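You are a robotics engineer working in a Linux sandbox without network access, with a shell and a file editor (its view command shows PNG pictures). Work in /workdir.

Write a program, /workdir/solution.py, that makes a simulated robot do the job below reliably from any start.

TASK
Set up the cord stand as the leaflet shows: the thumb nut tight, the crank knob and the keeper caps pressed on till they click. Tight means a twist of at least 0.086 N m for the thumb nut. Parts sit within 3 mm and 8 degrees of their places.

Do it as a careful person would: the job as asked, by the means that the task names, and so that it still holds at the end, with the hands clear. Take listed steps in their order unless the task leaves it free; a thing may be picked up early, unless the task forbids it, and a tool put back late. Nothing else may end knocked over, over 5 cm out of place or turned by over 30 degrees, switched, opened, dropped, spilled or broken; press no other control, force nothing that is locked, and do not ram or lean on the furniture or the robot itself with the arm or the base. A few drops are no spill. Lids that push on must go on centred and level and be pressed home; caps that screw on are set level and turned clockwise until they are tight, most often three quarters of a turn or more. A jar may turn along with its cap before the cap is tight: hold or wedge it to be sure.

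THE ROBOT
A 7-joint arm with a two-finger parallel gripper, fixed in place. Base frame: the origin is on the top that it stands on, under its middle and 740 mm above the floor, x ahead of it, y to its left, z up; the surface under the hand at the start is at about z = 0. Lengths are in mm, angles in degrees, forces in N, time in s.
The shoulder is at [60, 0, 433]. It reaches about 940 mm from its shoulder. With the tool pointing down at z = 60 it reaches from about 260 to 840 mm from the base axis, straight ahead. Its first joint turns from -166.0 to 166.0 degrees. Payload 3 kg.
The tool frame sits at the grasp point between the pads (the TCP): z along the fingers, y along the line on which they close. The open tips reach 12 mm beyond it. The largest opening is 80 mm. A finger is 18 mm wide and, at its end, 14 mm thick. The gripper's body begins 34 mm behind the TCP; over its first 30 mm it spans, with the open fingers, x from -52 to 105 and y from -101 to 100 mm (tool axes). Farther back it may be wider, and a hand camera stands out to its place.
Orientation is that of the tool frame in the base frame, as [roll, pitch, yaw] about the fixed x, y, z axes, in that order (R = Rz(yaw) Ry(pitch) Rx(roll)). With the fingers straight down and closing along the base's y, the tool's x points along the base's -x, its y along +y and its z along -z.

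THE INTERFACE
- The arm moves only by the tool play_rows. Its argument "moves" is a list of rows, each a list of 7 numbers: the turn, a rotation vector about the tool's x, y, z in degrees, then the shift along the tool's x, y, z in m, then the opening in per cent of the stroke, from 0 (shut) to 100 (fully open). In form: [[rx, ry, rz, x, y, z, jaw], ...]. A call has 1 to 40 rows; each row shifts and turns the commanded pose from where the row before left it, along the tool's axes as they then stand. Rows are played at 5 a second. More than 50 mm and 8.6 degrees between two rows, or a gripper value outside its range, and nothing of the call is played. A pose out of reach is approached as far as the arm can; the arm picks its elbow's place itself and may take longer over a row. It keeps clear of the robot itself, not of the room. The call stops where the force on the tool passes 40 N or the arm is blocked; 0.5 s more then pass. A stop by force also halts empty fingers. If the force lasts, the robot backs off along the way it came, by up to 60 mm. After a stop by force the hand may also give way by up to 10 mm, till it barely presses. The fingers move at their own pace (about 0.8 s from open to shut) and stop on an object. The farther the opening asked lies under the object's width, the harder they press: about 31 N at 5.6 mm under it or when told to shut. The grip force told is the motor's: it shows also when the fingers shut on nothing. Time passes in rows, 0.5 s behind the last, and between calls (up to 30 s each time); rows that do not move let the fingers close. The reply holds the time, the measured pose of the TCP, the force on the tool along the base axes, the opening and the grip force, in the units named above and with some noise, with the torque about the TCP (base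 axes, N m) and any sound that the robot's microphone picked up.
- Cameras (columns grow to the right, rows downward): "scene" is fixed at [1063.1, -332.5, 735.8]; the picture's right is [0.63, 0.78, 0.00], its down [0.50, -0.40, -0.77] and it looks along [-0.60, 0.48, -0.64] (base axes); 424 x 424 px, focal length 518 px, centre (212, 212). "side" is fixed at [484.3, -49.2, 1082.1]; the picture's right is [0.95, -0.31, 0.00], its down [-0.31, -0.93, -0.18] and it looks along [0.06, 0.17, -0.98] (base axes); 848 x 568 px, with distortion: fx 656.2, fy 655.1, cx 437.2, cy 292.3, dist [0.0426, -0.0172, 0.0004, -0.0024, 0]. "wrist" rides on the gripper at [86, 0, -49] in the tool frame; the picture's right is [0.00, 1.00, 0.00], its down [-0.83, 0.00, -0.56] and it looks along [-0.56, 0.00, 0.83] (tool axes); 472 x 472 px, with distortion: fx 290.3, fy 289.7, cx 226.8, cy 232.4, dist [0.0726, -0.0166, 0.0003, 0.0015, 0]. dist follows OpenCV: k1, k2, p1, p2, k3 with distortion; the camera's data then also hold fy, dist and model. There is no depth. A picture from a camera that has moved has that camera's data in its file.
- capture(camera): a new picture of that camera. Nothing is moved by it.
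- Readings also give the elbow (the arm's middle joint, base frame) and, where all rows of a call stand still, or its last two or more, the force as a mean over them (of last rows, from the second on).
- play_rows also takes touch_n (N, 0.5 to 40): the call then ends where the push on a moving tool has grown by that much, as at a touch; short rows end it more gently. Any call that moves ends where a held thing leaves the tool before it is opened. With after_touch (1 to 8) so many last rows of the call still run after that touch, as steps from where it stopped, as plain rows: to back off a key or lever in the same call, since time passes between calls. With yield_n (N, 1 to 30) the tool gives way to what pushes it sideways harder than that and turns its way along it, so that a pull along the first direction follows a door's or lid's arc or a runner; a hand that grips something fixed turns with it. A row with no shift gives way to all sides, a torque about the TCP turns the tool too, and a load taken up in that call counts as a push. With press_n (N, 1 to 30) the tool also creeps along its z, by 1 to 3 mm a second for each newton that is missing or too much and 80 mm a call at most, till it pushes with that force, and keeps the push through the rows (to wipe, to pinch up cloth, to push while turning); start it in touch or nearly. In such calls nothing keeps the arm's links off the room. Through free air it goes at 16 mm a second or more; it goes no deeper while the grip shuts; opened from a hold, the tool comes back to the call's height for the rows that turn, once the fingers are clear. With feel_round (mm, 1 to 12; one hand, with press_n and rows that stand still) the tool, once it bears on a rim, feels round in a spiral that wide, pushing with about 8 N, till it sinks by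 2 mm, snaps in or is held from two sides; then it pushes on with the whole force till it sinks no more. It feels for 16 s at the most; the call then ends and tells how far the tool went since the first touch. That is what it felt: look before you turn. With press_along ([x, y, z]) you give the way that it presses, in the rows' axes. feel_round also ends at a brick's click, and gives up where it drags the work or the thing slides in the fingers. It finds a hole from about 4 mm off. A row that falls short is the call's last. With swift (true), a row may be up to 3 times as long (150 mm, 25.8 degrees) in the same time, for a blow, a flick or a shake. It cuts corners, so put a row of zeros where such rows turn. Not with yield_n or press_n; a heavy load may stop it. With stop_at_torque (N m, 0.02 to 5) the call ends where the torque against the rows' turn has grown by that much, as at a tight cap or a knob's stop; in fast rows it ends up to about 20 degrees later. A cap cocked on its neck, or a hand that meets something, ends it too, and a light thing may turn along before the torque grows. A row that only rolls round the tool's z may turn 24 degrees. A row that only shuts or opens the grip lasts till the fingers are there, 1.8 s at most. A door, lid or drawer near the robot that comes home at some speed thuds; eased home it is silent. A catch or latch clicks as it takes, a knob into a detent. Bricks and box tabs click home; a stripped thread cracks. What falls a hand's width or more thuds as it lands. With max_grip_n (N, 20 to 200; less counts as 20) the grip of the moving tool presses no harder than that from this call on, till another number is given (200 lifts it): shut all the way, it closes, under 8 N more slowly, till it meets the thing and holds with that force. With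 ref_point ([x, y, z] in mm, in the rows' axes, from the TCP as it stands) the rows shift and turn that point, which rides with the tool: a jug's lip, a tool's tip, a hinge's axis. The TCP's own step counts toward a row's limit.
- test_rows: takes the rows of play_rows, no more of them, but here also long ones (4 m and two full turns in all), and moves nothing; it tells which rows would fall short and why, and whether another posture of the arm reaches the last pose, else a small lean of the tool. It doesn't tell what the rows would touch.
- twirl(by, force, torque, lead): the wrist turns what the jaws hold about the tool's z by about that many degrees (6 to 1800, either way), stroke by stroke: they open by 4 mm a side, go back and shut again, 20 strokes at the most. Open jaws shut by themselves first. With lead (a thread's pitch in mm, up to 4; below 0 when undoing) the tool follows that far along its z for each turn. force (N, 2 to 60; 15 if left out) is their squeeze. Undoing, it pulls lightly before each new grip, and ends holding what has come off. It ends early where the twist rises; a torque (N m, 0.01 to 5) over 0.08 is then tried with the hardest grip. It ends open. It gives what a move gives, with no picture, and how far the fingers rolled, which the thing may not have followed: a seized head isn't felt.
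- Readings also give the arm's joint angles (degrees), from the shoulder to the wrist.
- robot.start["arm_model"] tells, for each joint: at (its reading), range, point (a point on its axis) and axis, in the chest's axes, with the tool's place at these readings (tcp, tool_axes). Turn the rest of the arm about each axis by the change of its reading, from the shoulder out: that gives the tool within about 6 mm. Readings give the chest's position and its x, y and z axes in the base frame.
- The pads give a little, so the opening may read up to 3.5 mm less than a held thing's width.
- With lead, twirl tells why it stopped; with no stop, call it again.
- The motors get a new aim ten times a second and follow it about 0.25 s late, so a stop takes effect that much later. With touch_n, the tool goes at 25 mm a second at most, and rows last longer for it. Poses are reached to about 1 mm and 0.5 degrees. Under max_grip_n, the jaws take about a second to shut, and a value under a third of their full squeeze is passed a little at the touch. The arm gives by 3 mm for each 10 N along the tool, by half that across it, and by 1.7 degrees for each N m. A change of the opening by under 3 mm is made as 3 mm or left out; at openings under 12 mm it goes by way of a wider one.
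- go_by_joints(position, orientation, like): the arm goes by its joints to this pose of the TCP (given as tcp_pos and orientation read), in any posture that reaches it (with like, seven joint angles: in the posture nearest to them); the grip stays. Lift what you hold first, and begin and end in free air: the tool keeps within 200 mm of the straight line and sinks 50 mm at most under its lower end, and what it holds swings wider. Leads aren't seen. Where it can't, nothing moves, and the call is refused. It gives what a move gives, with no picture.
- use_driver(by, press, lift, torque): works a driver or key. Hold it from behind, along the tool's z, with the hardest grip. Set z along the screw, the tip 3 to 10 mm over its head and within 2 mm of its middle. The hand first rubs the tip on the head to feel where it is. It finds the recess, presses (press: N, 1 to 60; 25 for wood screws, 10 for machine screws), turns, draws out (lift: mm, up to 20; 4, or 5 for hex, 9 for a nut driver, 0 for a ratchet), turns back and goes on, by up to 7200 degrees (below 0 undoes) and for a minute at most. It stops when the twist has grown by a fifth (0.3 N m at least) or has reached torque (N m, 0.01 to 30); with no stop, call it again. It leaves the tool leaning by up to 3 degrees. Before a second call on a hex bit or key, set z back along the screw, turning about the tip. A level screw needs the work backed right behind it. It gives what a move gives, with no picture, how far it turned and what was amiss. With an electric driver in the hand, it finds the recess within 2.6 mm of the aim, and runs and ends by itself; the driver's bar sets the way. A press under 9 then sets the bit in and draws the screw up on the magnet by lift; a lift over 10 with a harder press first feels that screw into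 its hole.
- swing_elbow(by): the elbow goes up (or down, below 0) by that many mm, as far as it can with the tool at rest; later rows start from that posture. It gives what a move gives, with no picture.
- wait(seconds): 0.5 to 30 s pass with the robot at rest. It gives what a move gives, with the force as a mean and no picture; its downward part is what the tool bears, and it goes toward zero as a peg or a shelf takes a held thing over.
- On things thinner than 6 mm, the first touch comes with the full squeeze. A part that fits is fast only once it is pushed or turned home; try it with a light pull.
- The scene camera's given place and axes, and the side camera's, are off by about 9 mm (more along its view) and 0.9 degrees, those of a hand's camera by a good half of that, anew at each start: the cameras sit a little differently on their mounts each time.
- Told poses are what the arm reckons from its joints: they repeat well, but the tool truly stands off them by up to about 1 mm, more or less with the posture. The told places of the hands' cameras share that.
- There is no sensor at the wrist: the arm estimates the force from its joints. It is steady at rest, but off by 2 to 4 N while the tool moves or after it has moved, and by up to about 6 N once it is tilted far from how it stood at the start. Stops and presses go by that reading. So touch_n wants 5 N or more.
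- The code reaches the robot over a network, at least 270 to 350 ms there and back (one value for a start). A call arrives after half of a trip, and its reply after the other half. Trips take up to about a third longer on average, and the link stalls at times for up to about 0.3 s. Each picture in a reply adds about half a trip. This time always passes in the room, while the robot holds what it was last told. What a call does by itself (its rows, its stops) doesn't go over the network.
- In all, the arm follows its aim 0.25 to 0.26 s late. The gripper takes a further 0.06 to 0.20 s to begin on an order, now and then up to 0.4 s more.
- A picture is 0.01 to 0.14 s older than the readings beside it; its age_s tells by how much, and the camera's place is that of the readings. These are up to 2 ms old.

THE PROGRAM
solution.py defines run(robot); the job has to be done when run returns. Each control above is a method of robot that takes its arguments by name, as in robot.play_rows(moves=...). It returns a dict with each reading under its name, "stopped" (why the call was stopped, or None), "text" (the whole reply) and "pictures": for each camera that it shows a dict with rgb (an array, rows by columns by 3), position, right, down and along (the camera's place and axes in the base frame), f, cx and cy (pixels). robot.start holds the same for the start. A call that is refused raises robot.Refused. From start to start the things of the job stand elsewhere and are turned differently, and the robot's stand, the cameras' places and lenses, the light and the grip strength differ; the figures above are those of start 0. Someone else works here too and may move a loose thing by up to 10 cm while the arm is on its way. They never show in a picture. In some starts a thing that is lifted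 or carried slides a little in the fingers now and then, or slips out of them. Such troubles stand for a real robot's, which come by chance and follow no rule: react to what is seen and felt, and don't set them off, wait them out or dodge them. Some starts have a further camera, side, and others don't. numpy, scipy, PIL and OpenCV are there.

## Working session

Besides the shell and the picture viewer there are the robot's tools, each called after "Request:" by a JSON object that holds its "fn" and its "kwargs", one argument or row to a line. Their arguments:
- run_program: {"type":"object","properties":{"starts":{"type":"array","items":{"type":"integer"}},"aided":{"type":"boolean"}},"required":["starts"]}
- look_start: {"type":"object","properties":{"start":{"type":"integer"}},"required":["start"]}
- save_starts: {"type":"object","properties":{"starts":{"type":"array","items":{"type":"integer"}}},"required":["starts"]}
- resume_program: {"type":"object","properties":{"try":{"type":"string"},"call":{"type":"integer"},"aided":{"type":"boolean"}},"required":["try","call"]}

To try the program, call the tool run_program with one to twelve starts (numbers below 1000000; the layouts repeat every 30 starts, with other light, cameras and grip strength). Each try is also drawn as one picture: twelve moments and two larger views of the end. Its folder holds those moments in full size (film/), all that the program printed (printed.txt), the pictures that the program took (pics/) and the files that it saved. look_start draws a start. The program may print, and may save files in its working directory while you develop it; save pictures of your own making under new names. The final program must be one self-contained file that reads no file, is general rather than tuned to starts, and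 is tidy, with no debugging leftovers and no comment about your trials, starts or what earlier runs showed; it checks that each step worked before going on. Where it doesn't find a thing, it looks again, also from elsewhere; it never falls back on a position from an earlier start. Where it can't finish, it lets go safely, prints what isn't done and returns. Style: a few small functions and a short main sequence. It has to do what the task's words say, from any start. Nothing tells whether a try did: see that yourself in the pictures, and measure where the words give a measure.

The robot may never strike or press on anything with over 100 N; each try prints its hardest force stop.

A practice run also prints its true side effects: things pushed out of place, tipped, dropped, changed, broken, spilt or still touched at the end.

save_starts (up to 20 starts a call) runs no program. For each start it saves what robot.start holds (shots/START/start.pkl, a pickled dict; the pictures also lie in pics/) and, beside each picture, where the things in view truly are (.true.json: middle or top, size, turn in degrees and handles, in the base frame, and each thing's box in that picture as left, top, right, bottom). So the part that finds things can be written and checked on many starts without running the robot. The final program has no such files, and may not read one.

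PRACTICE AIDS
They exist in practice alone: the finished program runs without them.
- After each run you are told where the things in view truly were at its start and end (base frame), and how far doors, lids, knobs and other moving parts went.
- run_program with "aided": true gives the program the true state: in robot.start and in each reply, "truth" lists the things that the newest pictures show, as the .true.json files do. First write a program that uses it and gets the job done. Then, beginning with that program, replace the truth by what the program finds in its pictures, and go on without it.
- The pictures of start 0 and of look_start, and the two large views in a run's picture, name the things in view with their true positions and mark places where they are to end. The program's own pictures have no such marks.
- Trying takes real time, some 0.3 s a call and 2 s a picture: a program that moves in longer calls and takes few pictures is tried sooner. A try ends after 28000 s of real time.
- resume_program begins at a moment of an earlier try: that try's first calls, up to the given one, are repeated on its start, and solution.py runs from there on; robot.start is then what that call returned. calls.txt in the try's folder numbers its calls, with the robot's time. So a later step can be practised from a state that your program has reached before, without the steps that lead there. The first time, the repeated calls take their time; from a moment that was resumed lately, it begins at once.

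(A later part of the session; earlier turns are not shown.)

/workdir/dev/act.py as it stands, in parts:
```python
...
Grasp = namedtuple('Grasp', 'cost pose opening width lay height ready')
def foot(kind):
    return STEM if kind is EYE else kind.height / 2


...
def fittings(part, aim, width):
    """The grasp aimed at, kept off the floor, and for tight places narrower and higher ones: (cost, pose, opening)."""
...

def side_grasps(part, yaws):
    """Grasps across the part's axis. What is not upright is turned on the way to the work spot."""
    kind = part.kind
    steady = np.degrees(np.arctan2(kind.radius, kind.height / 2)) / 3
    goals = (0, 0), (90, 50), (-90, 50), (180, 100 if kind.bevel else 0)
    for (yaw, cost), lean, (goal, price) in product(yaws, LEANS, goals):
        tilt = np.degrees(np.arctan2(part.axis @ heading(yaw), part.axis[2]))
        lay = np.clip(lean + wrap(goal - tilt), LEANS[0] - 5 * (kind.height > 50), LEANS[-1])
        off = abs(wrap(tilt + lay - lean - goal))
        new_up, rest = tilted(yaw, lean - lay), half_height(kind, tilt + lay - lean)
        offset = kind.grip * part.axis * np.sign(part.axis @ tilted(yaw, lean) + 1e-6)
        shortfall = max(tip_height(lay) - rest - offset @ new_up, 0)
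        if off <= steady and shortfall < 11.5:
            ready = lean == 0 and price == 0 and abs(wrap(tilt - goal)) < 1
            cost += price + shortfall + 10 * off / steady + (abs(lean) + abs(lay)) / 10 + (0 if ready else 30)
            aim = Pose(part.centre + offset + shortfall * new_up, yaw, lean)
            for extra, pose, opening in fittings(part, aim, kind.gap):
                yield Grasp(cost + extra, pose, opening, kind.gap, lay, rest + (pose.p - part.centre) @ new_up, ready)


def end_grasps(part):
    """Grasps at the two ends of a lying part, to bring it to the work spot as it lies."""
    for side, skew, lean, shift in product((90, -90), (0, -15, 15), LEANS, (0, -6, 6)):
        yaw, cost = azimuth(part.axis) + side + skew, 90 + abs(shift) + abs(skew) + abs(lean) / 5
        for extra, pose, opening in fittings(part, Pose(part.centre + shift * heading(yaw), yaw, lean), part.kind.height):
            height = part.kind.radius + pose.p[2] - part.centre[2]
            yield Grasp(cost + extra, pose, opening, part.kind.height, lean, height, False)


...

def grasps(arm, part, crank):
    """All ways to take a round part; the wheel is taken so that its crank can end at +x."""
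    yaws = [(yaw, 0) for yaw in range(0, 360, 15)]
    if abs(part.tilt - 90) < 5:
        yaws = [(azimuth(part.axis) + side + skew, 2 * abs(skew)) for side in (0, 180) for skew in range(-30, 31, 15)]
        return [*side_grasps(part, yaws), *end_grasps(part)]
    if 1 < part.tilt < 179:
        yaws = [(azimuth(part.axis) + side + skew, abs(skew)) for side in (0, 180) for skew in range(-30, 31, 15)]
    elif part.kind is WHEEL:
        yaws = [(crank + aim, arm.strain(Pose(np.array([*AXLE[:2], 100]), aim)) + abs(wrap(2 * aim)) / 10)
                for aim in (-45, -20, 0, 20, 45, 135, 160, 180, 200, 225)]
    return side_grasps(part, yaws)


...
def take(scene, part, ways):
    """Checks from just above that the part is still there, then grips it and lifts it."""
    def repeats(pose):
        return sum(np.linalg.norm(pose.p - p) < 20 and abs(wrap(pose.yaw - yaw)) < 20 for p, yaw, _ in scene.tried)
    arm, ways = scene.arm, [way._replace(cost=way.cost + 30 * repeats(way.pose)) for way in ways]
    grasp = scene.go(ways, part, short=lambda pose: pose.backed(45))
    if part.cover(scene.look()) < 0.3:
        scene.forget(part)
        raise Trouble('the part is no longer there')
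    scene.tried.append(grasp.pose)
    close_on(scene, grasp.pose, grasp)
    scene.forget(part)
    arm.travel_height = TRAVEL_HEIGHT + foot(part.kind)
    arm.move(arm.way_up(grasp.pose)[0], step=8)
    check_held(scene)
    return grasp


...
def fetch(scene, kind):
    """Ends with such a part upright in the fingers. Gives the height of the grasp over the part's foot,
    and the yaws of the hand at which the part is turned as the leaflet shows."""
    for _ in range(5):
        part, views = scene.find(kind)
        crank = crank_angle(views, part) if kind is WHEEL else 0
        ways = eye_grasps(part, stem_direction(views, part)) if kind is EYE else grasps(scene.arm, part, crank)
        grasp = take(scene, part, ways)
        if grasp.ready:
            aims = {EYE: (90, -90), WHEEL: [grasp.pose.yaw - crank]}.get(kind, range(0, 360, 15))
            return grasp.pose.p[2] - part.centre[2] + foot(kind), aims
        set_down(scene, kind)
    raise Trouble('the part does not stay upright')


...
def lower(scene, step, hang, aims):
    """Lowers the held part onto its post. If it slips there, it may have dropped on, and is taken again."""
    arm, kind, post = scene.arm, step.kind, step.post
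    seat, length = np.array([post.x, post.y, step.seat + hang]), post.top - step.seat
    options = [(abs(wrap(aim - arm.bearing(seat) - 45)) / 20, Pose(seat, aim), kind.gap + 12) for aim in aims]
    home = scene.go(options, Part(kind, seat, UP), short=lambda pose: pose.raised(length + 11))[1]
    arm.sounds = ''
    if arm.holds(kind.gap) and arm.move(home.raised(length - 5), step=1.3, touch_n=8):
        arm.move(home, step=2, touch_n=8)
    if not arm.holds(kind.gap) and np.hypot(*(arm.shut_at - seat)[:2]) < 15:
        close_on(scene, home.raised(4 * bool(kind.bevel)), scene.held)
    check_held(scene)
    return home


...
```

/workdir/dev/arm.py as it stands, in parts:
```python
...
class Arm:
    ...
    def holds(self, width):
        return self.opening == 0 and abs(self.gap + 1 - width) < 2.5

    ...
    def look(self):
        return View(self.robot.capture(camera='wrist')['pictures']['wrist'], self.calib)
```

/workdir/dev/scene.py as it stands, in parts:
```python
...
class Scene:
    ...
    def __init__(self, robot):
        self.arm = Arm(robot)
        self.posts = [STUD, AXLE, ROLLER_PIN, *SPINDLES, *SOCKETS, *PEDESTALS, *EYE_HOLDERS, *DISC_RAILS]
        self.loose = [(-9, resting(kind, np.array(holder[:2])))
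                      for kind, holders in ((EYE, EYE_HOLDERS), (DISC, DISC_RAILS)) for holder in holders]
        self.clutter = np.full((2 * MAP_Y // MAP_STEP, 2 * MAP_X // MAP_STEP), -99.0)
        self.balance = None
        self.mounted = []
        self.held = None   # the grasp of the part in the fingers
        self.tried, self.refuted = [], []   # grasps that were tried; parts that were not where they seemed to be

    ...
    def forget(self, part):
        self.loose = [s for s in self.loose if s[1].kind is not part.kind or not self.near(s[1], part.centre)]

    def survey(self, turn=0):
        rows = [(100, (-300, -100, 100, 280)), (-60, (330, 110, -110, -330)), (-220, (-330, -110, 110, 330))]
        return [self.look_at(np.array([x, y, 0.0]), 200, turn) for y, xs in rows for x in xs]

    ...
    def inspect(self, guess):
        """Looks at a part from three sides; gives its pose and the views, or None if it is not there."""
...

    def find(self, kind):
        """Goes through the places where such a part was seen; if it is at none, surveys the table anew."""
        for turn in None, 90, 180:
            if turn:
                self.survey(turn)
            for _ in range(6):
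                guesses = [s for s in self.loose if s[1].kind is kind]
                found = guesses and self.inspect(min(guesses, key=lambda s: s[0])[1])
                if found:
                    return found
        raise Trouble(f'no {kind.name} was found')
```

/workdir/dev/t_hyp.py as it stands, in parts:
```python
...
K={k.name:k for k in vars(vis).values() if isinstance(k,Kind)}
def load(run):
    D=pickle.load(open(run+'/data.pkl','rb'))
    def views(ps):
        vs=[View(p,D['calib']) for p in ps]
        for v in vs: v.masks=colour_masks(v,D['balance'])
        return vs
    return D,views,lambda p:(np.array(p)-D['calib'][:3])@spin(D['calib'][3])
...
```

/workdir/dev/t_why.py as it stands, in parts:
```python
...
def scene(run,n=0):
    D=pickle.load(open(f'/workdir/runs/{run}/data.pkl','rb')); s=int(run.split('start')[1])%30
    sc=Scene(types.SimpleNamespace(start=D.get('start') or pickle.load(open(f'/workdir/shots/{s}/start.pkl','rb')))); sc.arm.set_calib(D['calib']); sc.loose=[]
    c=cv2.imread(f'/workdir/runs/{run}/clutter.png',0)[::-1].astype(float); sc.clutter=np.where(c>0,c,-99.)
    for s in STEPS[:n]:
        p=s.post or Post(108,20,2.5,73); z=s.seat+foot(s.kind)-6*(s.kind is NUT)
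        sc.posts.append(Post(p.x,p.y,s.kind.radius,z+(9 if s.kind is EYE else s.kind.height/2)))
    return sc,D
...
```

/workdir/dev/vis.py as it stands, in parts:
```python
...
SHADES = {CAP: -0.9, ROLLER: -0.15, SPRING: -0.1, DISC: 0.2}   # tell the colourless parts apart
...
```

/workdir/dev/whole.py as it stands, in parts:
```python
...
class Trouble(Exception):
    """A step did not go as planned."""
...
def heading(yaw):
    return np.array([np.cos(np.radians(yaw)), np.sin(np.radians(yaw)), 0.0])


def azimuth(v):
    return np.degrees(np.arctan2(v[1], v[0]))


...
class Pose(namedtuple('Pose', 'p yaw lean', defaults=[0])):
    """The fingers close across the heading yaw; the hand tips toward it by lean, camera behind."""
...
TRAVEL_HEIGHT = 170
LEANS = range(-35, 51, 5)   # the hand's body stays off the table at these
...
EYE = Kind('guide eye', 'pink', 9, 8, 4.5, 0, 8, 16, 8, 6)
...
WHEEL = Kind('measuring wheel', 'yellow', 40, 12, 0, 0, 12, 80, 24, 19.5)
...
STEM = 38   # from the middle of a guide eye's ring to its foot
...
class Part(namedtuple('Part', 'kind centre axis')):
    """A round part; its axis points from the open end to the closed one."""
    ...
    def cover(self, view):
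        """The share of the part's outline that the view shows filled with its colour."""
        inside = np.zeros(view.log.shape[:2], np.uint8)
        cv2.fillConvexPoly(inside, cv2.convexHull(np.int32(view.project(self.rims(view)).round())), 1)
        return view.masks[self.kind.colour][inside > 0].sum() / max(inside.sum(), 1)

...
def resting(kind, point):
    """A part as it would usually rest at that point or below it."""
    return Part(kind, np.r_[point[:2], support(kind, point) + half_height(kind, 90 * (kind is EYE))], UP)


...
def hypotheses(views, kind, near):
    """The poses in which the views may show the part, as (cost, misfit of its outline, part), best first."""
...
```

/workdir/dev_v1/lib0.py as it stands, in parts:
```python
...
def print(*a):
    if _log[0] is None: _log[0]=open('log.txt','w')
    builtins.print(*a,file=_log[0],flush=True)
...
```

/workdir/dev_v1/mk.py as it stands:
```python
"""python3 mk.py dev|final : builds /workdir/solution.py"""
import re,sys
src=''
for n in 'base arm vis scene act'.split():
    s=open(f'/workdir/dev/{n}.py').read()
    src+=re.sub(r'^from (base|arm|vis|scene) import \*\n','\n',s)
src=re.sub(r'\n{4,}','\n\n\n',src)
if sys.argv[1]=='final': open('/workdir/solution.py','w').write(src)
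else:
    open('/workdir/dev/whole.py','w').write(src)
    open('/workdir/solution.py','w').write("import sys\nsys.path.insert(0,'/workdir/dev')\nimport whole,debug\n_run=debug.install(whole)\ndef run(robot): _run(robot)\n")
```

View /workdir/start0/pics/000_scene.png

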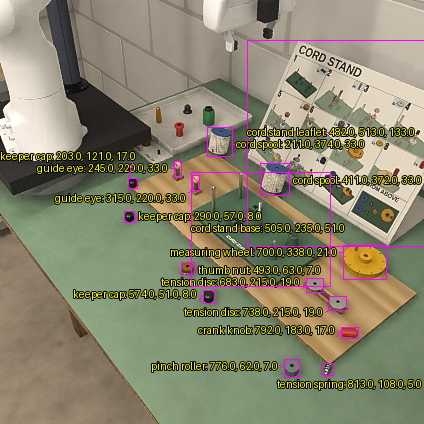

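```bash
cd /workdir/dev; python3 - <<'EOF'
s=open('act.py').read()
old=s[s.index('def end_grasps'):s.index('def grasps(')]
new='''def carrying_grasps(part, sides):
    """Grasps that bring a lying part to the work spot as it lies. sides: the hand's yaws against its axis."""
    for side, skew, lean, shift in product(sides, (0, -15, 15), LEANS, (0, -5, 5)):
        yaw, cost = azimuth(part.axis) + side + skew, 90 + abs(shift) + abs(skew) + abs(lean) / 5
        width = part.kind.height if side % 180 else part.kind.gap
        for extra, pose, opening in fittings(part, Pose(part.centre + shift * heading(yaw), yaw, lean), width):
            yield Grasp(cost + extra, pose, opening, width, lean, part.kind.radius + pose.p[2] - part.centre[2], False)


def eye_grasps(eye, stem):
    """A guide eye is handled as a rod, and taken by the faces of its ring or by the rim, whichever stand upright.
    To get it out of a tight place, the stem will do too."""
    by_faces = Part(EYE._replace(height=2 * STEM, bevel=1), eye.centre, -stem)
    by_rim = by_faces._replace(kind=by_faces.kind._replace(gap=2 * EYE.radius, grip=2))
    if stem[2] == -1:
        return [*side_grasps(by_faces, yaws_along(azimuth(eye.axis) + 90, 4)),
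                *side_grasps(by_rim, [(azimuth(eye.axis) + side, 25) for side in (0, 180)])]
    piece = Part(EYE._replace(radius=4), eye.centre + 26 * stem, heading(azimuth(stem) + 90))
    return [*side_grasps(by_rim if abs(eye.axis[2]) > 0.7 else by_faces, yaws_along(azimuth(stem), 4)),
            *carrying_grasps(piece, (90, 270))]


'''
s=s.replace(old,new)
s=s.replace('''def side_grasps(part, yaws):''','''def yaws_along(direction, price):
    """The hand's yaws along that heading, either way round, each with a cost for being askew."""
    return [(direction + side + skew, price * abs(skew)) for side in (0, 180) for skew in range(-30, 31, 15)]


def side_grasps(part, yaws):''')
s=s.replace('''        yaws = [(azimuth(part.axis) + side + skew, 2 * abs(skew)) for side in (0, 180) for skew in range(-30, 31, 15)]
        return [*side_grasps(part, yaws), *end_grasps(part)]
''','''        return [*side_grasps(part, yaws_along(azimuth(part.axis), 2)), *carrying_grasps(part, (0, 90, 180, 270))]
''')
s=s.replace('''        yaws = [(azimuth(part.axis) + side + skew, abs(skew)) for side in (0, 180) for skew in range(-30, 31, 15)]
''','''        yaws = yaws_along(azimuth(part.axis), 1)
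''')
s=s.replace("way.cost + 30 * repeats","way.cost + 60 * repeats")
s=s.replace('''    if part.cover(scene.look()) < 0.3:
        scene.forget(part)
        raise Trouble('the part is no longer there')
    scene.tried.append(grasp.pose)
''','''    scene.tried.append(grasp.pose)
    if part.cover(scene.look()) < 0.3:
        raise Trouble('the part is no longer there')
''')
s=s.replace('''            aims = {EYE: (90, -90), WHEEL: [grasp.pose.yaw - crank]}.get(kind, range(0, 360, 15))
''','''            across = 90 * (grasp.width == kind.gap)
            aims = {EYE: (across, across + 180), WHEEL: [grasp.pose.yaw - crank]}.get(kind, range(0, 360, 15))
''')
s=s.replace('''    arm, kind, post = scene.arm, step.kind, step.post
    seat, length''','''    arm, kind, post, width = scene.arm, step.kind, step.post, scene.held.width
    seat, length''')
s=s.replace("Pose(seat, aim), kind.gap + 12)","Pose(seat, aim), width + 12)").replace("if arm.holds(kind.gap) and arm.move","if arm.holds(width) and arm.move").replace("if not arm.holds(kind.gap) and","if not arm.holds(width) and")
open('act.py','w').write(s)
EOF
echo '{}' > inject.json; python3 mk.py dev; cat t_hyp.py; cat t_reg.py; grep -l "hyp" ../runs/*/log.txt | wc -l; grep -n "hyp" ../runs/030_start26/log.txt | cut -c1-200 | head -20
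```

```text
undefined: set() lines 1202 longest 126
eye [(0, 0, 0, 44, 8), (51, 50, -40, 40, 18), (44, 45, -37, 45, 8)]
import pickle,sys,glob,numpy as np
from vis import *
import vis
np.set_printoptions(precision=1,suppress=True)
K={k.name:k for k in vars(vis).values() if isinstance(k,Kind)}
def load(run):
    D=pickle.load(open(run+'/data.pkl','rb'))
    def views(ps):
        vs=[View(p,D['calib']) for p in ps]
        for v in vs: v.masks=colour_masks(v,D['balance'])
        return vs
    return D,views,lambda p:(np.array(p)-D['calib'][:3])@spin(D['calib'][3])
if __name__=='__main__':
  import collections
  R=collections.defaultdict(list)
  for run in sorted(glob.glob('/workdir/runs/01[34]_*')):
    D,views,loc=load(run)
    for name,c,axis,ps,truth in D.get('seat') or []:
        vs=views(ps); part=Part(K[name],c,axis)
        f,share=fit_edges(vs,part,part.motions(3))
        R[name].append((min(part.cover(v) for v in vs),max(part.cover(v) for v in vs),share,np.hypot(*(f.centre-c)[:2]),(f.centre-c)[2]))
  for n,r in R.items():
    r=np.array(r); print(n,len(r),'min',np.round(r.min(0),2).tolist(),'max',np.round(r.max(0),2).tolist())
from t_hyp import *
H=vis.halves
n=bad=0
for run in sorted(sum([glob.glob(f'/workdir/runs/{p}_*') for p in sys.argv[1:]],[])):
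    try: D,views,loc=load(run)
    except Exception: continue
    for name,near,ps,truth in D.get('hyp') or []:
        if not truth: continue
        vs=views(ps); k=K[name]
        vis.halves=lambda b:[]; a=hypotheses(vs,k,near)
        vis.halves=H; b=hypotheses(vs,k,near); n+=1
        if bool(a)!=bool(b) or a and (np.linalg.norm(a[0][2].centre-b[0][2].centre)>0.4 or abs(a[0][0]-b[0][0])>1.5):
            T=[t for t in truth if t['name'].split()[-1]==name.split()[-1]]
            def f(h):
                if not h: return None
                t=min(T,key=lambda t:np.linalg.norm(loc(t['centre'])-h[0][2].centre),default=None)
                return f'c{h[0][0]:.0f} m{h[0][1]:.0f} t{h[0][2].tilt:.0f} '+(f"{loc(t['centre'])-h[0][2].centre} T{t['tilt']}" if t else 'none')
            print(run[-11:],name,f(a),'->',f(b))
print(n)
41
110:  hyp c-6.7 m6.1 t90 | c-0.5 m13.0 t0 | c4.1 m11.0 t67 guide eye@[-260.1  -14.4   47. ] t90 az87 truth d=[  0.3  -1.  -14. ] tilt 0 yaw 90
181:  hyp c-5.6 m7.2 t90 | c-0.3 m13.8 t0 | c7.7 m13.3 t21 guide eye@[-190.1  -14.5   46.9] t90 az85 truth d=[  0.4  -0.2 -13.9] tilt 0 yaw 90
241:  hyp c-7.9 m4.4 t90 | c-3.5 m12.1 t90 | c1.8 m13.5 t0 guide eye@[-215.2  -13.    17.4] t90 az-16 truth d=[ 5.7 12.4 -1.4] tilt 82 yaw 158
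291:  hyp c-7.3 m5.7 t90 | c-0.6 m12.7 t0 | c2.4 m17.1 t90 guide eye@[   4.9 -291.3    8.5] t90 az14 truth d=[-2.4 13.5 -1.5] tilt 82 yaw -170
347:  hyp c-6.8 m4.8 t90 | c-1.3 m14.6 t90 | c0.1 m13.6 t0 guide eye@[-150.  -253.4    8.9] t90 az11 truth d=[-1.7 13.8 -1.9] tilt 82 yaw -173
410:  hyp c-8.8 m3.5 t90 | c-3.7 m14.1 t90 | c-0.5 m11.8 t0 guide eye@[   5.  -208.6   37.5] t90 az27 truth d=[  0.4   0.  -13.5] tilt 0 yaw -149
485:  hyp c-14.8 m5.1 t0 | c6.3 m25.1 t90 | c8.9 m25.4 t90 tension disc@[177.8 -19.8  18. ] t0 az0 truth d=[ 0.2 -0.7  1. ] tilt 0 yaw -0
564:  hyp c-13.9 m4.3 t0 | c3.1 m18.4 t90 | c10.7 m28.5 t90 tension disc@[232.9 -19.8  18.1] t0 az0 truth d=[ 0.3 -0.7  0.9] tilt 0 yaw -0
616:  hyp c-3.7 m12.1 t36 | c6.0 m23.0 t0 | c8.0 m23.8 t90 tension disc@[164.   49.8  19.1] t36 az-169 truth d=[-0.2 -1.   0.9] tilt 34 yaw -2
668:  hyp c-4.5 m4.0 t44 | c-4.5 m4.0 t44 | c-4.4 m4.0 t44 tension disc@[ 254.8 -134.1    9.1] t44 az152 truth d=[-90.9 183.   10.9] tilt 34 yaw -2
720:  hyp c-5.5 m4.7 t45 | c-5.4 m4.7 t45 | c-5.4 m4.7 t45 tension disc@[ 268.7 -142.1    2. ] t45 az173 truth d=[-104.9  190.9   18. ] tilt 34 yaw -2
758:  hyp c-4.3 m3.5 t48 | c-4.3 m3.5 t48 | c-4.2 m3.5 t48 tension disc@[ 268.9 -140.9    5.5] t48 az151 truth d=[-105.   189.7   14.5] tilt 34 yaw -2
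798:  hyp c-5.3 m3.8 t47 | c-5.3 m3.8 t47 | c-5.3 m3.8 t47 tension disc@[ 269.2 -140.8    3.9] t47 az149 truth d=[-105.3  189.6   16.1] tilt 34 yaw -2
836:  hyp c-4.6 m4.0 t38 | c-4.6 m4.0 t38 | c-4.6 m4.0 t38 tension disc@[ 267.7 -142.     9.9] t38 az119 truth d=[-103.8  190.8   10.1] tilt 34 yaw -2
884:  hyp c-5.9 m4.0 t0 | c-5.7 m2.7 t46 | c-5.7 m2.7 t46 tension disc@[ 269.5 -141.9   -0.2] t0 az0 truth d=[-105.6  190.7   20.2] tilt 34 yaw -2
933:  hyp c-4.7 m4.4 t47 | c-4.5 m4.7 t40 | c-4.5 m4.7 t40 tension disc@[ 271.7 -140.     5.1] t47 az148 truth d=[-107.9  188.8   14.9] tilt 34 yaw -2
971:  hyp c-6.9 m3.2 t45 | c-6.9 m3.2 t45 | c-6.9 m3.2 t45 tension disc@[ 271.  -142.2    2.9] t45 az174 truth d=[-107.2  191.    17.1] tilt 34 yaw -2
```

```bash
cd /workdir/dev; cat > t_rival.py <<'EOF'
from t_hyp import *
rows=[]
for run in sorted(sum([glob.glob(f'/workdir/runs/{p}_*') for p in sys.argv[1:]],[])):
    try: D,views,loc=load(run)
    except Exception: continue
    for name,near,ps,truth in D.get('hyp') or []:
        k=K[name]
        if not truth or k not in SHADES: continue
        vs=views(ps); a=hypotheses(vs,k,near)
        if not a or a[0][0]>=5 or a[0][1]>=17: continue
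        t=min(truth,key=lambda t:np.linalg.norm(loc(t['centre'])-a[0][2].centre))
        riv={r.name.split()[-1]:(round(h[0][0],1),round(h[0][2].tilt)) for r in SHADES if r is not k for h in [hypotheses(vs,r,resting(r,a[0][2].centre).centre)] if h}
        ok=t['name'].split()[-1]==name.split()[-1] and np.linalg.norm(loc(t['centre'])-a[0][2].centre)<8
        m=min([v[0] for v in riv.values()],default=99)-a[0][0]
        rows.append((ok,m))
        if not ok or m<5: print(run[-11:],name,f'c{a[0][0]:.1f} t{a[0][2].tilt:.0f}','OK' if ok else 'WRONG '+t['name'],riv,flush=True)
print(len(rows),sum(r[0] for r in rows))
EOF
time timeout 560 python3 t_rival.py 029 030
```

```text
/029_start2 pinch roller c-13.3 t0 OK {'cap': (np.float64(-14.7), 180), 'spring': (np.float64(-10.2), 0), 'disc': (np.float64(-2.1), 0)}
/029_start2 pinch roller c-11.3 t0 OK {'cap': (np.float64(-4.3), 23), 'spring': (np.float64(-6.9), 0), 'disc': (np.float64(2.0), 18)}
/029_start4 pinch roller c-8.5 t0 OK {'cap': (np.float64(-12.7), 180), 'spring': (np.float64(-7.6), 0), 'disc': (np.float64(1.2), 0)}
/029_start4 pinch roller c-11.9 t0 OK {'cap': (np.float64(-7.4), 180), 'spring': (np.float64(-7.1), 90), 'disc': (np.float64(0.7), 0)}
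/029_start9 pinch roller c-13.4 t0 OK {'cap': (np.float64(-13.5), 180), 'spring': (np.float64(-7.2), 0), 'disc': (np.float64(0.4), 0)}
/029_start9 pinch roller c-12.6 t0 OK {'cap': (np.float64(-11.8), 180), 'spring': (np.float64(-7.5), 0), 'disc': (np.float64(3.0), 0)}
030_start11 pinch roller c-12.0 t0 OK {'cap': (np.float64(-14.5), 180), 'spring': (np.float64(-10.3), 0), 'disc': (np.float64(-2.9), 0)}
030_start11 pinch roller c-12.3 t0 OK {'cap': (np.float64(-11.0), 180), 'spring': (np.float64(-8.0), 0), 'disc': (np.float64(2.2), 0)}
030_start12 pinch roller c-11.0 t0 OK {'cap': (np.float64(-12.0), 180), 'spring': (np.float64(-7.0), 0), 'disc': (np.float64(1.7), 0)}
030_start12 pinch roller c-12.7 t0 OK {'cap': (np.float64(-11.7), 180), 'spring': (np.float64(-7.9), 0), 'disc': (np.float64(3.0), 0)}
030_start23 pinch roller c-13.6 t29 OK {'cap': (np.float64(-8.9), 156), 'spring': (np.float64(-7.7), 90), 'disc': (np.float64(0.1), 0)}
030_start23 pinch roller c-10.4 t90 OK {'cap': (np.float64(-4.4), 0), 'spring': (np.float64(-7.6), 90), 'disc': (np.float64(3.2), 31)}
030_start23 pinch roller c-15.6 t0 OK {'cap': (np.float64(-12.7), 180), 'spring': (np.float64(-8.0), 0), 'disc': (np.float64(2.8), 0)}
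030_start26 tension disc c-3.7 t36 OK {'cap': (np.float64(1.6), 0), 'roller': (np.float64(3.3), 0), 'spring': (np.float64(-4.4), 90)}
030_start26 tension disc c-4.5 t44 WRONG pinch roller {'cap': (np.float64(3.7), 0), 'roller': (np.float64(-10.6), 0), 'spring': (np.float64(-8.1), 11)}
030_start26 tension disc c-5.5 t45 WRONG pinch roller {'cap': (np.float64(-10.5), 180), 'roller': (np.float64(-13.2), 0), 'spring': (np.float64(-10.3), 0)}
030_start26 tension disc c-4.3 t48 WRONG pinch roller {'cap': (np.float64(-12.0), 180), 'roller': (np.float64(-13.8), 0), 'spring': (np.float64(-11.3), 0)}
030_start26 tension disc c-5.3 t47 WRONG pinch roller {'cap': (np.float64(-8.5), 180), 'roller': (np.float64(-13.7), 0), 'spring': (np.float64(-10.9), 0)}
030_start26 tension disc c-4.6 t38 WRONG pinch roller {'cap': (np.float64(2.9), 0), 'roller': (np.float64(-13.1), 0), 'spring': (np.float64(-10.6), 0)}
030_start26 tension disc c-5.9 t0 WRONG pinch roller {'cap': (np.float64(-12.9), 180), 'roller': (np.float64(-14.2), 0), 'spring': (np.float64(-10.8), 0)}
030_start26 tension disc c-4.7 t47 WRONG pinch roller {'cap': (np.float64(5.4), 90), 'roller': (np.float64(-11.3), 0), 'spring': (np.float64(-10.3), 0)}
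030_start26 tension disc c-6.9 t45 WRONG pinch roller {'cap': (np.float64(-7.5), 180), 'roller': (np.float64(-14.1), 0), 'spring': (np.float64(-10.9), 0)}
78 70
real	4m39.797s
user	4m38.576s
sys	0m0.938s
```

```bash
cd /workdir/dev; python3 - <<'EOF'
s=open('scene.py').read()
old=s[s.index('    def find(self, kind):'):]
new='''    def find(self, kind):
        """Goes through the places where such a part was seen; if it is at none, surveys the table anew.
        What the fingers have missed may be something else, so it is trusted less each time."""
        def misses(part):
            return sum(self.near(part, pose.p) for pose in self.tried)
        for turn in None, 90, 180:
            if turn:
                self.survey(turn)
            for _ in range(6):
                guesses = [s for s in self.loose if s[1].kind is kind and (turn or misses(s[1]) < 3)]
                found = guesses and self.inspect(min(guesses, key=lambda s: s[0] + 6 * misses(s[1]))[1])
                if found:
                    return found
        raise Trouble(f'no {kind.name} was found')
'''
s=s.replace(old,new)
s=s.replace("# grasps that were tried; parts","# grasps that failed; parts")
open('scene.py','w').write(s)
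s=open('act.py').read()
s=s.replace('''    scene.forget(part)
    arm.travel_height = TRAVEL_HEIGHT + foot(part.kind)
''','''    scene.tried.clear()
    scene.forget(part)
    arm.travel_height = TRAVEL_HEIGHT + foot(part.kind)
''')
open('act.py','w').write(s)
EOF
python3 mk.py dev
```

```text
undefined: set() lines 1206 longest 126
eye [(0, 0, 0, 44, 8), (51, 50, -40, 40, 18), (44, 45, -37, 45, 8)]
```

Request:
{"fn": "run_program", "kwargs": {
  "starts": [7,11,17,10,12,24],
  "aided": true
}}

```text
start 7: the program ran to its end; ended at 1060 s after 711 calls; force stops 0; side effects: none; picture: runs/035_start7/film.png
truly, at the start (base frame, mm): cord spool middle [737.0, 269.0, 37.0], turned -135.0 degrees; guide eye middle [689.0, 308.0, 33.0], turned -45.0 degrees; tension disc middle [376.0, 2.0, 19.0], turned -135.0 degrees; cord spool middle [692.0, 198.0, 37.0], turned -135.0 degrees; guide eye middle [640.0, 258.0, 33.0], turned -45.0 degrees; tension disc middle [337.0, -37.0, 19.0], turned -135.0 degrees; tension spring middle [266.0, -80.0, 5.0], turned -45.0 degrees; measuring wheel middle [415.0, -80.0, 21.0], turned -135.0 degrees; pinch roller middle [180.0, 30.0, 7.0], turned -17.0 degrees; thumb nut middle [479.0, 257.0, 10.0], turned 0.0 degrees; crank knob middle [218.0, -43.0, 8.0], turned -176.0 degrees; keeper cap middle [670.0, 500.0, 8.0], turned -170.0 degrees; keeper cap middle [683.0, 397.0, 8.0], turned 13.0 degrees; keeper cap middle [383.0, 143.0, 17.0], turned -116.0 degrees
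truly, at the end (base frame, mm): cord spool middle [737.0, 269.0, 37.0], turned -135.0 degrees; guide eye middle [566.0, 120.0, 47.0], turned -135.0 degrees; tension disc middle [515.0, 111.0, 52.0], turned -135.0 degrees; cord spool middle [692.0, 198.0, 37.0], turned -135.0 degrees; guide eye middle [524.0, 163.0, 47.0], turned 45.0 degrees; tension disc middle [398.0, -50.0, 36.0], turned -120.0 degrees; tension spring middle [266.0, -80.0, 5.0], turned -45.0 degrees; measuring wheel middle [415.0, -80.0, 21.0], turned -135.0 degrees; pinch roller middle [180.0, 30.0, 7.0], turned -17.0 degrees; thumb nut middle [479.0, 257.0, 10.0], turned 0.0 degrees; crank knob middle [218.0, -43.0, 8.0], turned -176.0 degrees; keeper cap middle [670.0, 500.0, 8.0], turned -170.0 degrees; keeper cap middle [683.0, 397.0, 8.0], turned 13.0 degrees; keeper cap middle [383.0, 143.0, 17.0], turned -116.0 degrees; cord stand base middle [516.0, 113.0, 51.0], turned -135.0 degrees; cord stand parts board middle [516.0, 113.0, 10.0], turned -135.0 degrees
tension disc: the part has slipped
tension disc: the hand has no room or does not reach there
tension disc: the fingers did not find the part
tension disc: the part is no longer there
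tension disc: the fingers did not find the part
tension disc: the hand has no room or does not reach there
tension disc: the hand has no room or does not reach there
tension disc: the hand has no room or does not reach there
tension disc: the hand has no room or does not reach there
tension disc: the hand has no room or does not reach there
Stopped: the tension disc could not be mounted. Not done: tension disc, spring, thumb nut, pinch roller, measuring wheel, crank knob, cord spool, cord spool, keeper cap, keeper cap, keeper cap

start 11: the program ran to its end; ended at 2468 s after 1257 calls; force stops 1, the hardest at 40 N; side effects: none; picture: runs/035_start11/film.png
truly, at the start (base frame, mm): cord spool middle [830.0, 229.0, 33.0], turned -151.0 degrees; guide eye middle [689.0, 308.0, 33.0], turned -45.0 degrees; tension disc middle [376.0, 2.0, 19.0], turned -135.0 degrees; cord spool middle [671.0, 81.0, 34.0], turned 55.0 degrees; guide eye middle [640.0, 258.0, 33.0], turned -45.0 degrees; tension disc middle [337.0, -37.0, 19.0], turned -135.0 degrees; tension spring middle [216.0, -163.0, 8.0], turned 35.0 degrees; measuring wheel middle [415.0, -80.0, 21.0], turned -135.0 degrees; pinch roller middle [236.0, -3.0, 16.0], turned -37.0 degrees; thumb nut middle [371.0, 220.0, 7.0], turned -65.0 degrees; crank knob middle [213.0, 52.0, 8.0], turned 127.0 degrees; keeper cap middle [564.0, 435.0, 8.0], turned -31.0 degrees; keeper cap middle [558.0, 372.0, 8.0], turned -86.0 degrees; keeper cap middle [374.0, 285.0, 8.0], turned 177.0 degrees; cord stand base middle [516.0, 113.0, 51.0], turned -135.0 degrees; cord stand parts board middle [516.0, 113.0, 10.0], turned -135.0 degrees
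truly, at the end (base frame, mm): cord spool middle [830.0, 229.0, 32.0], turned -151.0 degrees; guide eye middle [566.0, 121.0, 47.0], turned 44.0 degrees; tension disc middle [514.0, 112.0, 52.0], turned -135.0 degrees; cord spool middle [612.0, 156.0, 51.0], turned -153.0 degrees; guide eye middle [524.0, 163.0, 47.0], turned 45.0 degrees; tension disc middle [514.0, 112.0, 58.0], turned -135.0 degrees; tension spring middle [515.0, 112.0, 69.0], turned -117.0 degrees; measuring wheel middle [473.0, 43.0, 61.0], turned -143.0 degrees; pinch roller middle [435.0, 81.0, 56.0], turned 45.0 degrees; thumb nut middle [515.0, 112.0, 83.0], turned -158.0 degrees; crank knob middle [451.0, 26.0, 74.0], turned 140.0 degrees; keeper cap middle [564.0, 435.0, 8.0], turned -31.0 degrees; keeper cap middle [558.0, 372.0, 8.0], turned -86.0 degrees; keeper cap middle [374.0, 285.0, 8.0], turned 177.0 degrees; green handle middle [951.0, 266.0, 30.0], turned -135.0 degrees; red runner middle [887.0, 336.0, 20.0], turned -135.0 degrees
guide eye: the part does not go on
cord spool: the hand has no room or does not reach there
cord spool: the hand has no room or does not reach there
cord spool: the hand has no room or does not reach there
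cord spool: the hand has no room or does not reach there
cord spool: the hand has no room or does not reach there
cord spool: the hand has no room or does not reach there
cord spool: the hand has no room or does not reach there
cord spool: the hand has no room or does not reach there
cord spool: the hand has no room or does not reach there
cord spool: the hand has no room or does not reach there
Stopped: the cord spool could not be mounted. Not done: cord spool, keeper cap, keeper cap, keeper cap

start 17: the program ran to its end; ended at 2252 s after 1222 calls; force stops 0; side effects: none; picture: runs/035_start17/film.png
truly, at the start (base frame, mm): cord spool middle [212.0, 285.0, 37.0], turned -72.0 degrees; guide eye middle [245.0, 220.0, 33.0], turned 90.0 degrees; tension disc middle [683.0, 215.0, 19.0], turned 0.0 degrees; cord spool middle [320.0, 265.0, 37.0], turned -89.0 degrees; guide eye middle [315.0, 220.0, 33.0], turned 90.0 degrees; tension disc middle [738.0, 215.0, 19.0], turned 0.0 degrees; tension spring middle [760.0, 41.0, 8.0], turned -176.0 degrees; measuring wheel middle [713.0, 300.0, 21.0], turned 0.0 degrees; pinch roller middle [842.0, 83.0, 7.0], turned -31.0 degrees; thumb nut middle [565.0, 108.0, 11.0], turned -163.0 degrees; crank knob middle [747.0, 128.0, 17.0], turned -79.0 degrees; keeper cap middle [218.0, 101.0, 8.0], turned 125.0 degrees; keeper cap middle [302.0, 49.0, 8.0], turned -3.0 degrees; keeper cap middle [414.0, 104.0, 12.0], turned -83.0 degrees
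truly, at the end (base frame, mm): cord spool middle [408.0, 198.0, 51.0], turned -177.0 degrees; guide eye middle [466.0, 206.0, 47.0], turned 0.0 degrees; tension disc middle [507.0, 236.0, 58.0], turned 15.0 degrees; cord spool middle [408.0, 274.0, 51.0], turned -74.0 degrees; guide eye middle [466.0, 265.0, 47.0], turned 0.0 degrees; tension disc middle [508.0, 236.0, 52.0], turned 45.0 degrees; tension spring middle [507.0, 236.0, 69.0], turned -147.0 degrees; measuring wheel middle [585.0, 255.0, 61.0], turned 1.0 degrees; pinch roller middle [585.0, 202.0, 56.0], turned 63.0 degrees; thumb nut middle [507.0, 235.0, 83.0], turned -38.0 degrees; crank knob middle [613.0, 256.0, 74.0], turned 114.0 degrees; keeper cap middle [407.0, 197.0, 88.0], turned -9.0 degrees; keeper cap middle [585.0, 255.0, 81.0], turned -168.0 degrees; keeper cap middle [407.0, 273.0, 88.0], turned -164.0 degrees; cord stand base middle [505.0, 235.0, 51.0], turned 0.0 degrees; cord stand parts board middle [505.0, 235.0, 10.0], turned 0.0 degrees
measuring wheel: the part has slipped
keeper cap: the hand has no room or does not reach there
The cord stand is set up.

start 10: the program ran to its end; ended at 2231 s after 1131 calls; force stops 0; side effects: none; picture: runs/035_start10/film.png
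truly, at the start (base frame, mm): cord spool middle [778.0, 309.0, 37.0], turned 36.0 degrees; guide eye middle [689.0, 379.0, 33.0], turned -45.0 degrees; tension disc middle [376.0, 72.0, 19.0], turned -135.0 degrees; cord spool middle [658.0, 134.0, 33.0], turned -153.0 degrees; guide eye middle [640.0, 329.0, 33.0], turned -45.0 degrees; tension disc middle [337.0, 33.0, 19.0], turned -135.0 degrees; tension spring middle [254.0, -22.0, 8.0], turned -13.0 degrees; measuring wheel middle [433.0, -32.0, 21.0], turned 94.0 degrees; pinch roller middle [171.0, 105.0, 7.0], turned -154.0 degrees; thumb nut middle [481.0, 388.0, 7.0], turned -41.0 degrees; crank knob middle [299.0, 16.0, 17.0], turned -87.0 degrees; keeper cap middle [656.0, 419.0, 17.0], turned 176.0 degrees; keeper cap middle [601.0, 501.0, 8.0], turned -38.0 degrees; keeper cap middle [522.0, 414.0, 8.0], turned -154.0 degrees; cord stand leaflet middle [707.0, -7.0, 133.0], turned -135.0 degrees; blue cloth middle [394.0, -287.0, 22.0], its own corners [[397.0, -321.0, 9.0], [298.0, -390.0, 10.0], [393.0, -363.0, 25.0], [396.0, -176.0, 1.0]], 21% lying open
truly, at the end (base frame, mm): cord spool middle [613.0, 227.0, 51.0], turned 21.0 degrees; guide eye middle [567.0, 191.0, 47.0], turned 45.0 degrees; tension disc middle [515.0, 183.0, 52.0], turned -150.0 degrees; cord spool middle [558.0, 281.0, 51.0], turned 13.0 degrees; guide eye middle [524.0, 234.0, 47.0], turned 45.0 degrees; tension disc middle [515.0, 183.0, 58.0], turned -105.0 degrees; tension spring middle [514.0, 183.0, 69.0], turned 37.0 degrees; measuring wheel middle [474.0, 113.0, 61.0], turned -132.0 degrees; pinch roller middle [436.0, 152.0, 56.0], turned 171.0 degrees; thumb nut middle [515.0, 183.0, 83.0], turned -63.0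 degrees; crank knob middle [456.0, 93.0, 74.0], turned -154.0 degrees; keeper cap middle [613.0, 227.0, 88.0], turned 116.0 degrees; keeper cap middle [474.0, 114.0, 81.0], turned -53.0 degrees; keeper cap middle [559.0, 281.0, 88.0], turned -102.0 degrees; cord stand base middle [517.0, 184.0, 51.0], turned -135.0 degrees; cord stand parts board middle [517.0, 184.0, 10.0], turned -135.0 degrees
The cord stand is set up.

start 12: the program ran to its end; ended at 2080 s after 1068 calls; force stops 0; side effects: none; picture: runs/035_start12/film.png
truly, at the start (base frame, mm): cord spool middle [771.0, 355.0, 37.0], turned -60.0 degrees; guide eye middle [689.0, 379.0, 33.0], turned -45.0 degrees; tension disc middle [376.0, 72.0, 19.0], turned -135.0 degrees; cord spool middle [772.0, 234.0, 32.0], turned 47.0 degrees; guide eye middle [640.0, 329.0, 33.0], turned -45.0 degrees; tension disc middle [337.0, 33.0, 19.0], turned -135.0 degrees; tension spring middle [286.0, 25.0, 17.0], turned 40.0 degrees; measuring wheel middle [429.0, -20.0, 21.0], turned -14.0 degrees; pinch roller middle [232.0, -79.0, 7.0], turned 41.0 degrees; thumb nut middle [399.0, 209.0, 16.0], turned -137.0 degrees; crank knob middle [228.0, 139.0, 8.0], turned -4.0 degrees; keeper cap middle [586.0, 444.0, 8.0], turned -158.0 degrees; keeper cap middle [707.0, 423.0, 17.0], turned -176.0 degrees; keeper cap middle [465.0, 332.0, 10.0], turned 51.0 degrees; cord stand leaflet middle [681.0, -49.0, 133.0], turned -134.0 degrees; cord stand base middle [516.0, 184.0, 51.0], turned -135.0 degrees
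truly, at the end (base frame, mm): cord spool middle [612.0, 227.0, 51.0], turned 1.0 degrees; guide eye middle [566.0, 191.0, 47.0], turned 45.0 degrees; tension disc middle [514.0, 183.0, 52.0], turned -105.0 degrees; cord spool middle [558.0, 280.0, 51.0], turned 54.0 degrees; guide eye middle [523.0, 234.0, 47.0], turned 45.0 degrees; tension disc middle [514.0, 183.0, 58.0], turned -105.0 degrees; tension spring middle [514.0, 182.0, 69.0], turned -63.0 degrees; measuring wheel middle [474.0, 114.0, 61.0], turned -135.0 degrees; pinch roller middle [435.0, 152.0, 56.0], turned -172.0 degrees; thumb nut middle [515.0, 183.0, 83.0], turned -123.0 degrees; crank knob middle [454.0, 94.0, 74.0], turned -66.0 degrees; keeper cap middle [474.0, 114.0, 81.0], turned 112.0 degrees; keeper cap middle [612.0, 227.0, 88.0], turned -161.0 degrees; keeper cap middle [559.0, 280.0, 88.0], turned 128.0 degrees; cord stand base middle [516.0, 184.0, 51.0], turned -135.0 degrees; cord stand parts board middle [516.0, 184.0, 10.0], turned -135.0 degrees
pinch roller: the part is no longer there
The cord stand is set up.

start 24: the program ran to its end; ended at 1135 s after 661 calls; force stops 0; side effects: none; picture: runs/035_start24/film.png
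truly, at the start (base frame, mm): cord spool middle [719.0, -420.0, 33.0], turned -96.0 degrees; guide eye middle [705.0, -270.0, 33.0], turned -90.0 degrees; tension disc middle [267.0, -265.0, 19.0], turned -180.0 degrees; cord spool middle [626.0, -326.0, 37.0], turned -67.0 degrees; guide eye middle [635.0, -270.0, 33.0], turned -90.0 degrees; tension disc middle [212.0, -265.0, 19.0], turned -180.0 degrees; tension spring middle [126.0, -213.0, 8.0], turned 148.0 degrees; measuring wheel middle [237.0, -350.0, 21.0], turned -180.0 degrees; pinch roller middle [218.0, -166.0, 16.0], turned -11.0 degrees; thumb nut middle [395.0, -114.0, 7.0], turned -129.0 degrees; crank knob middle [211.0, -225.0, 17.0], turned -28.0 degrees; keeper cap middle [669.0, -123.0, 8.0], turned 118.0 degrees; keeper cap middle [749.0, -9.0, 8.0], turned -69.0 degrees; keeper cap middle [632.0, -46.0, 8.0], turned 57.0 degrees; cord stand base middle [445.0, -285.0, 51.0], turned -180.0 degrees; cord stand parts board middle [445.0, -285.0, 10.0], turned -180.0 degrees
truly, at the end (base frame, mm): 
spring: the part is no longer there
spring: the fingers did not find the part
spring: the fingers did not find the part
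spring: the fingers did not find the part
spring: the fingers did not find the part
spring: the fingers did not find the part
spring: the fingers did not find the part
spring: the part is no longer there
spring: the fingers did not find the part
spring: the fingers did not find the part
Stopped: the spring could not be mounted. Not done: spring, thumb nut, pinch roller, measuring wheel, crank knob, cord spool, cord spool, keeper cap, keeper cap, keeper cap
```

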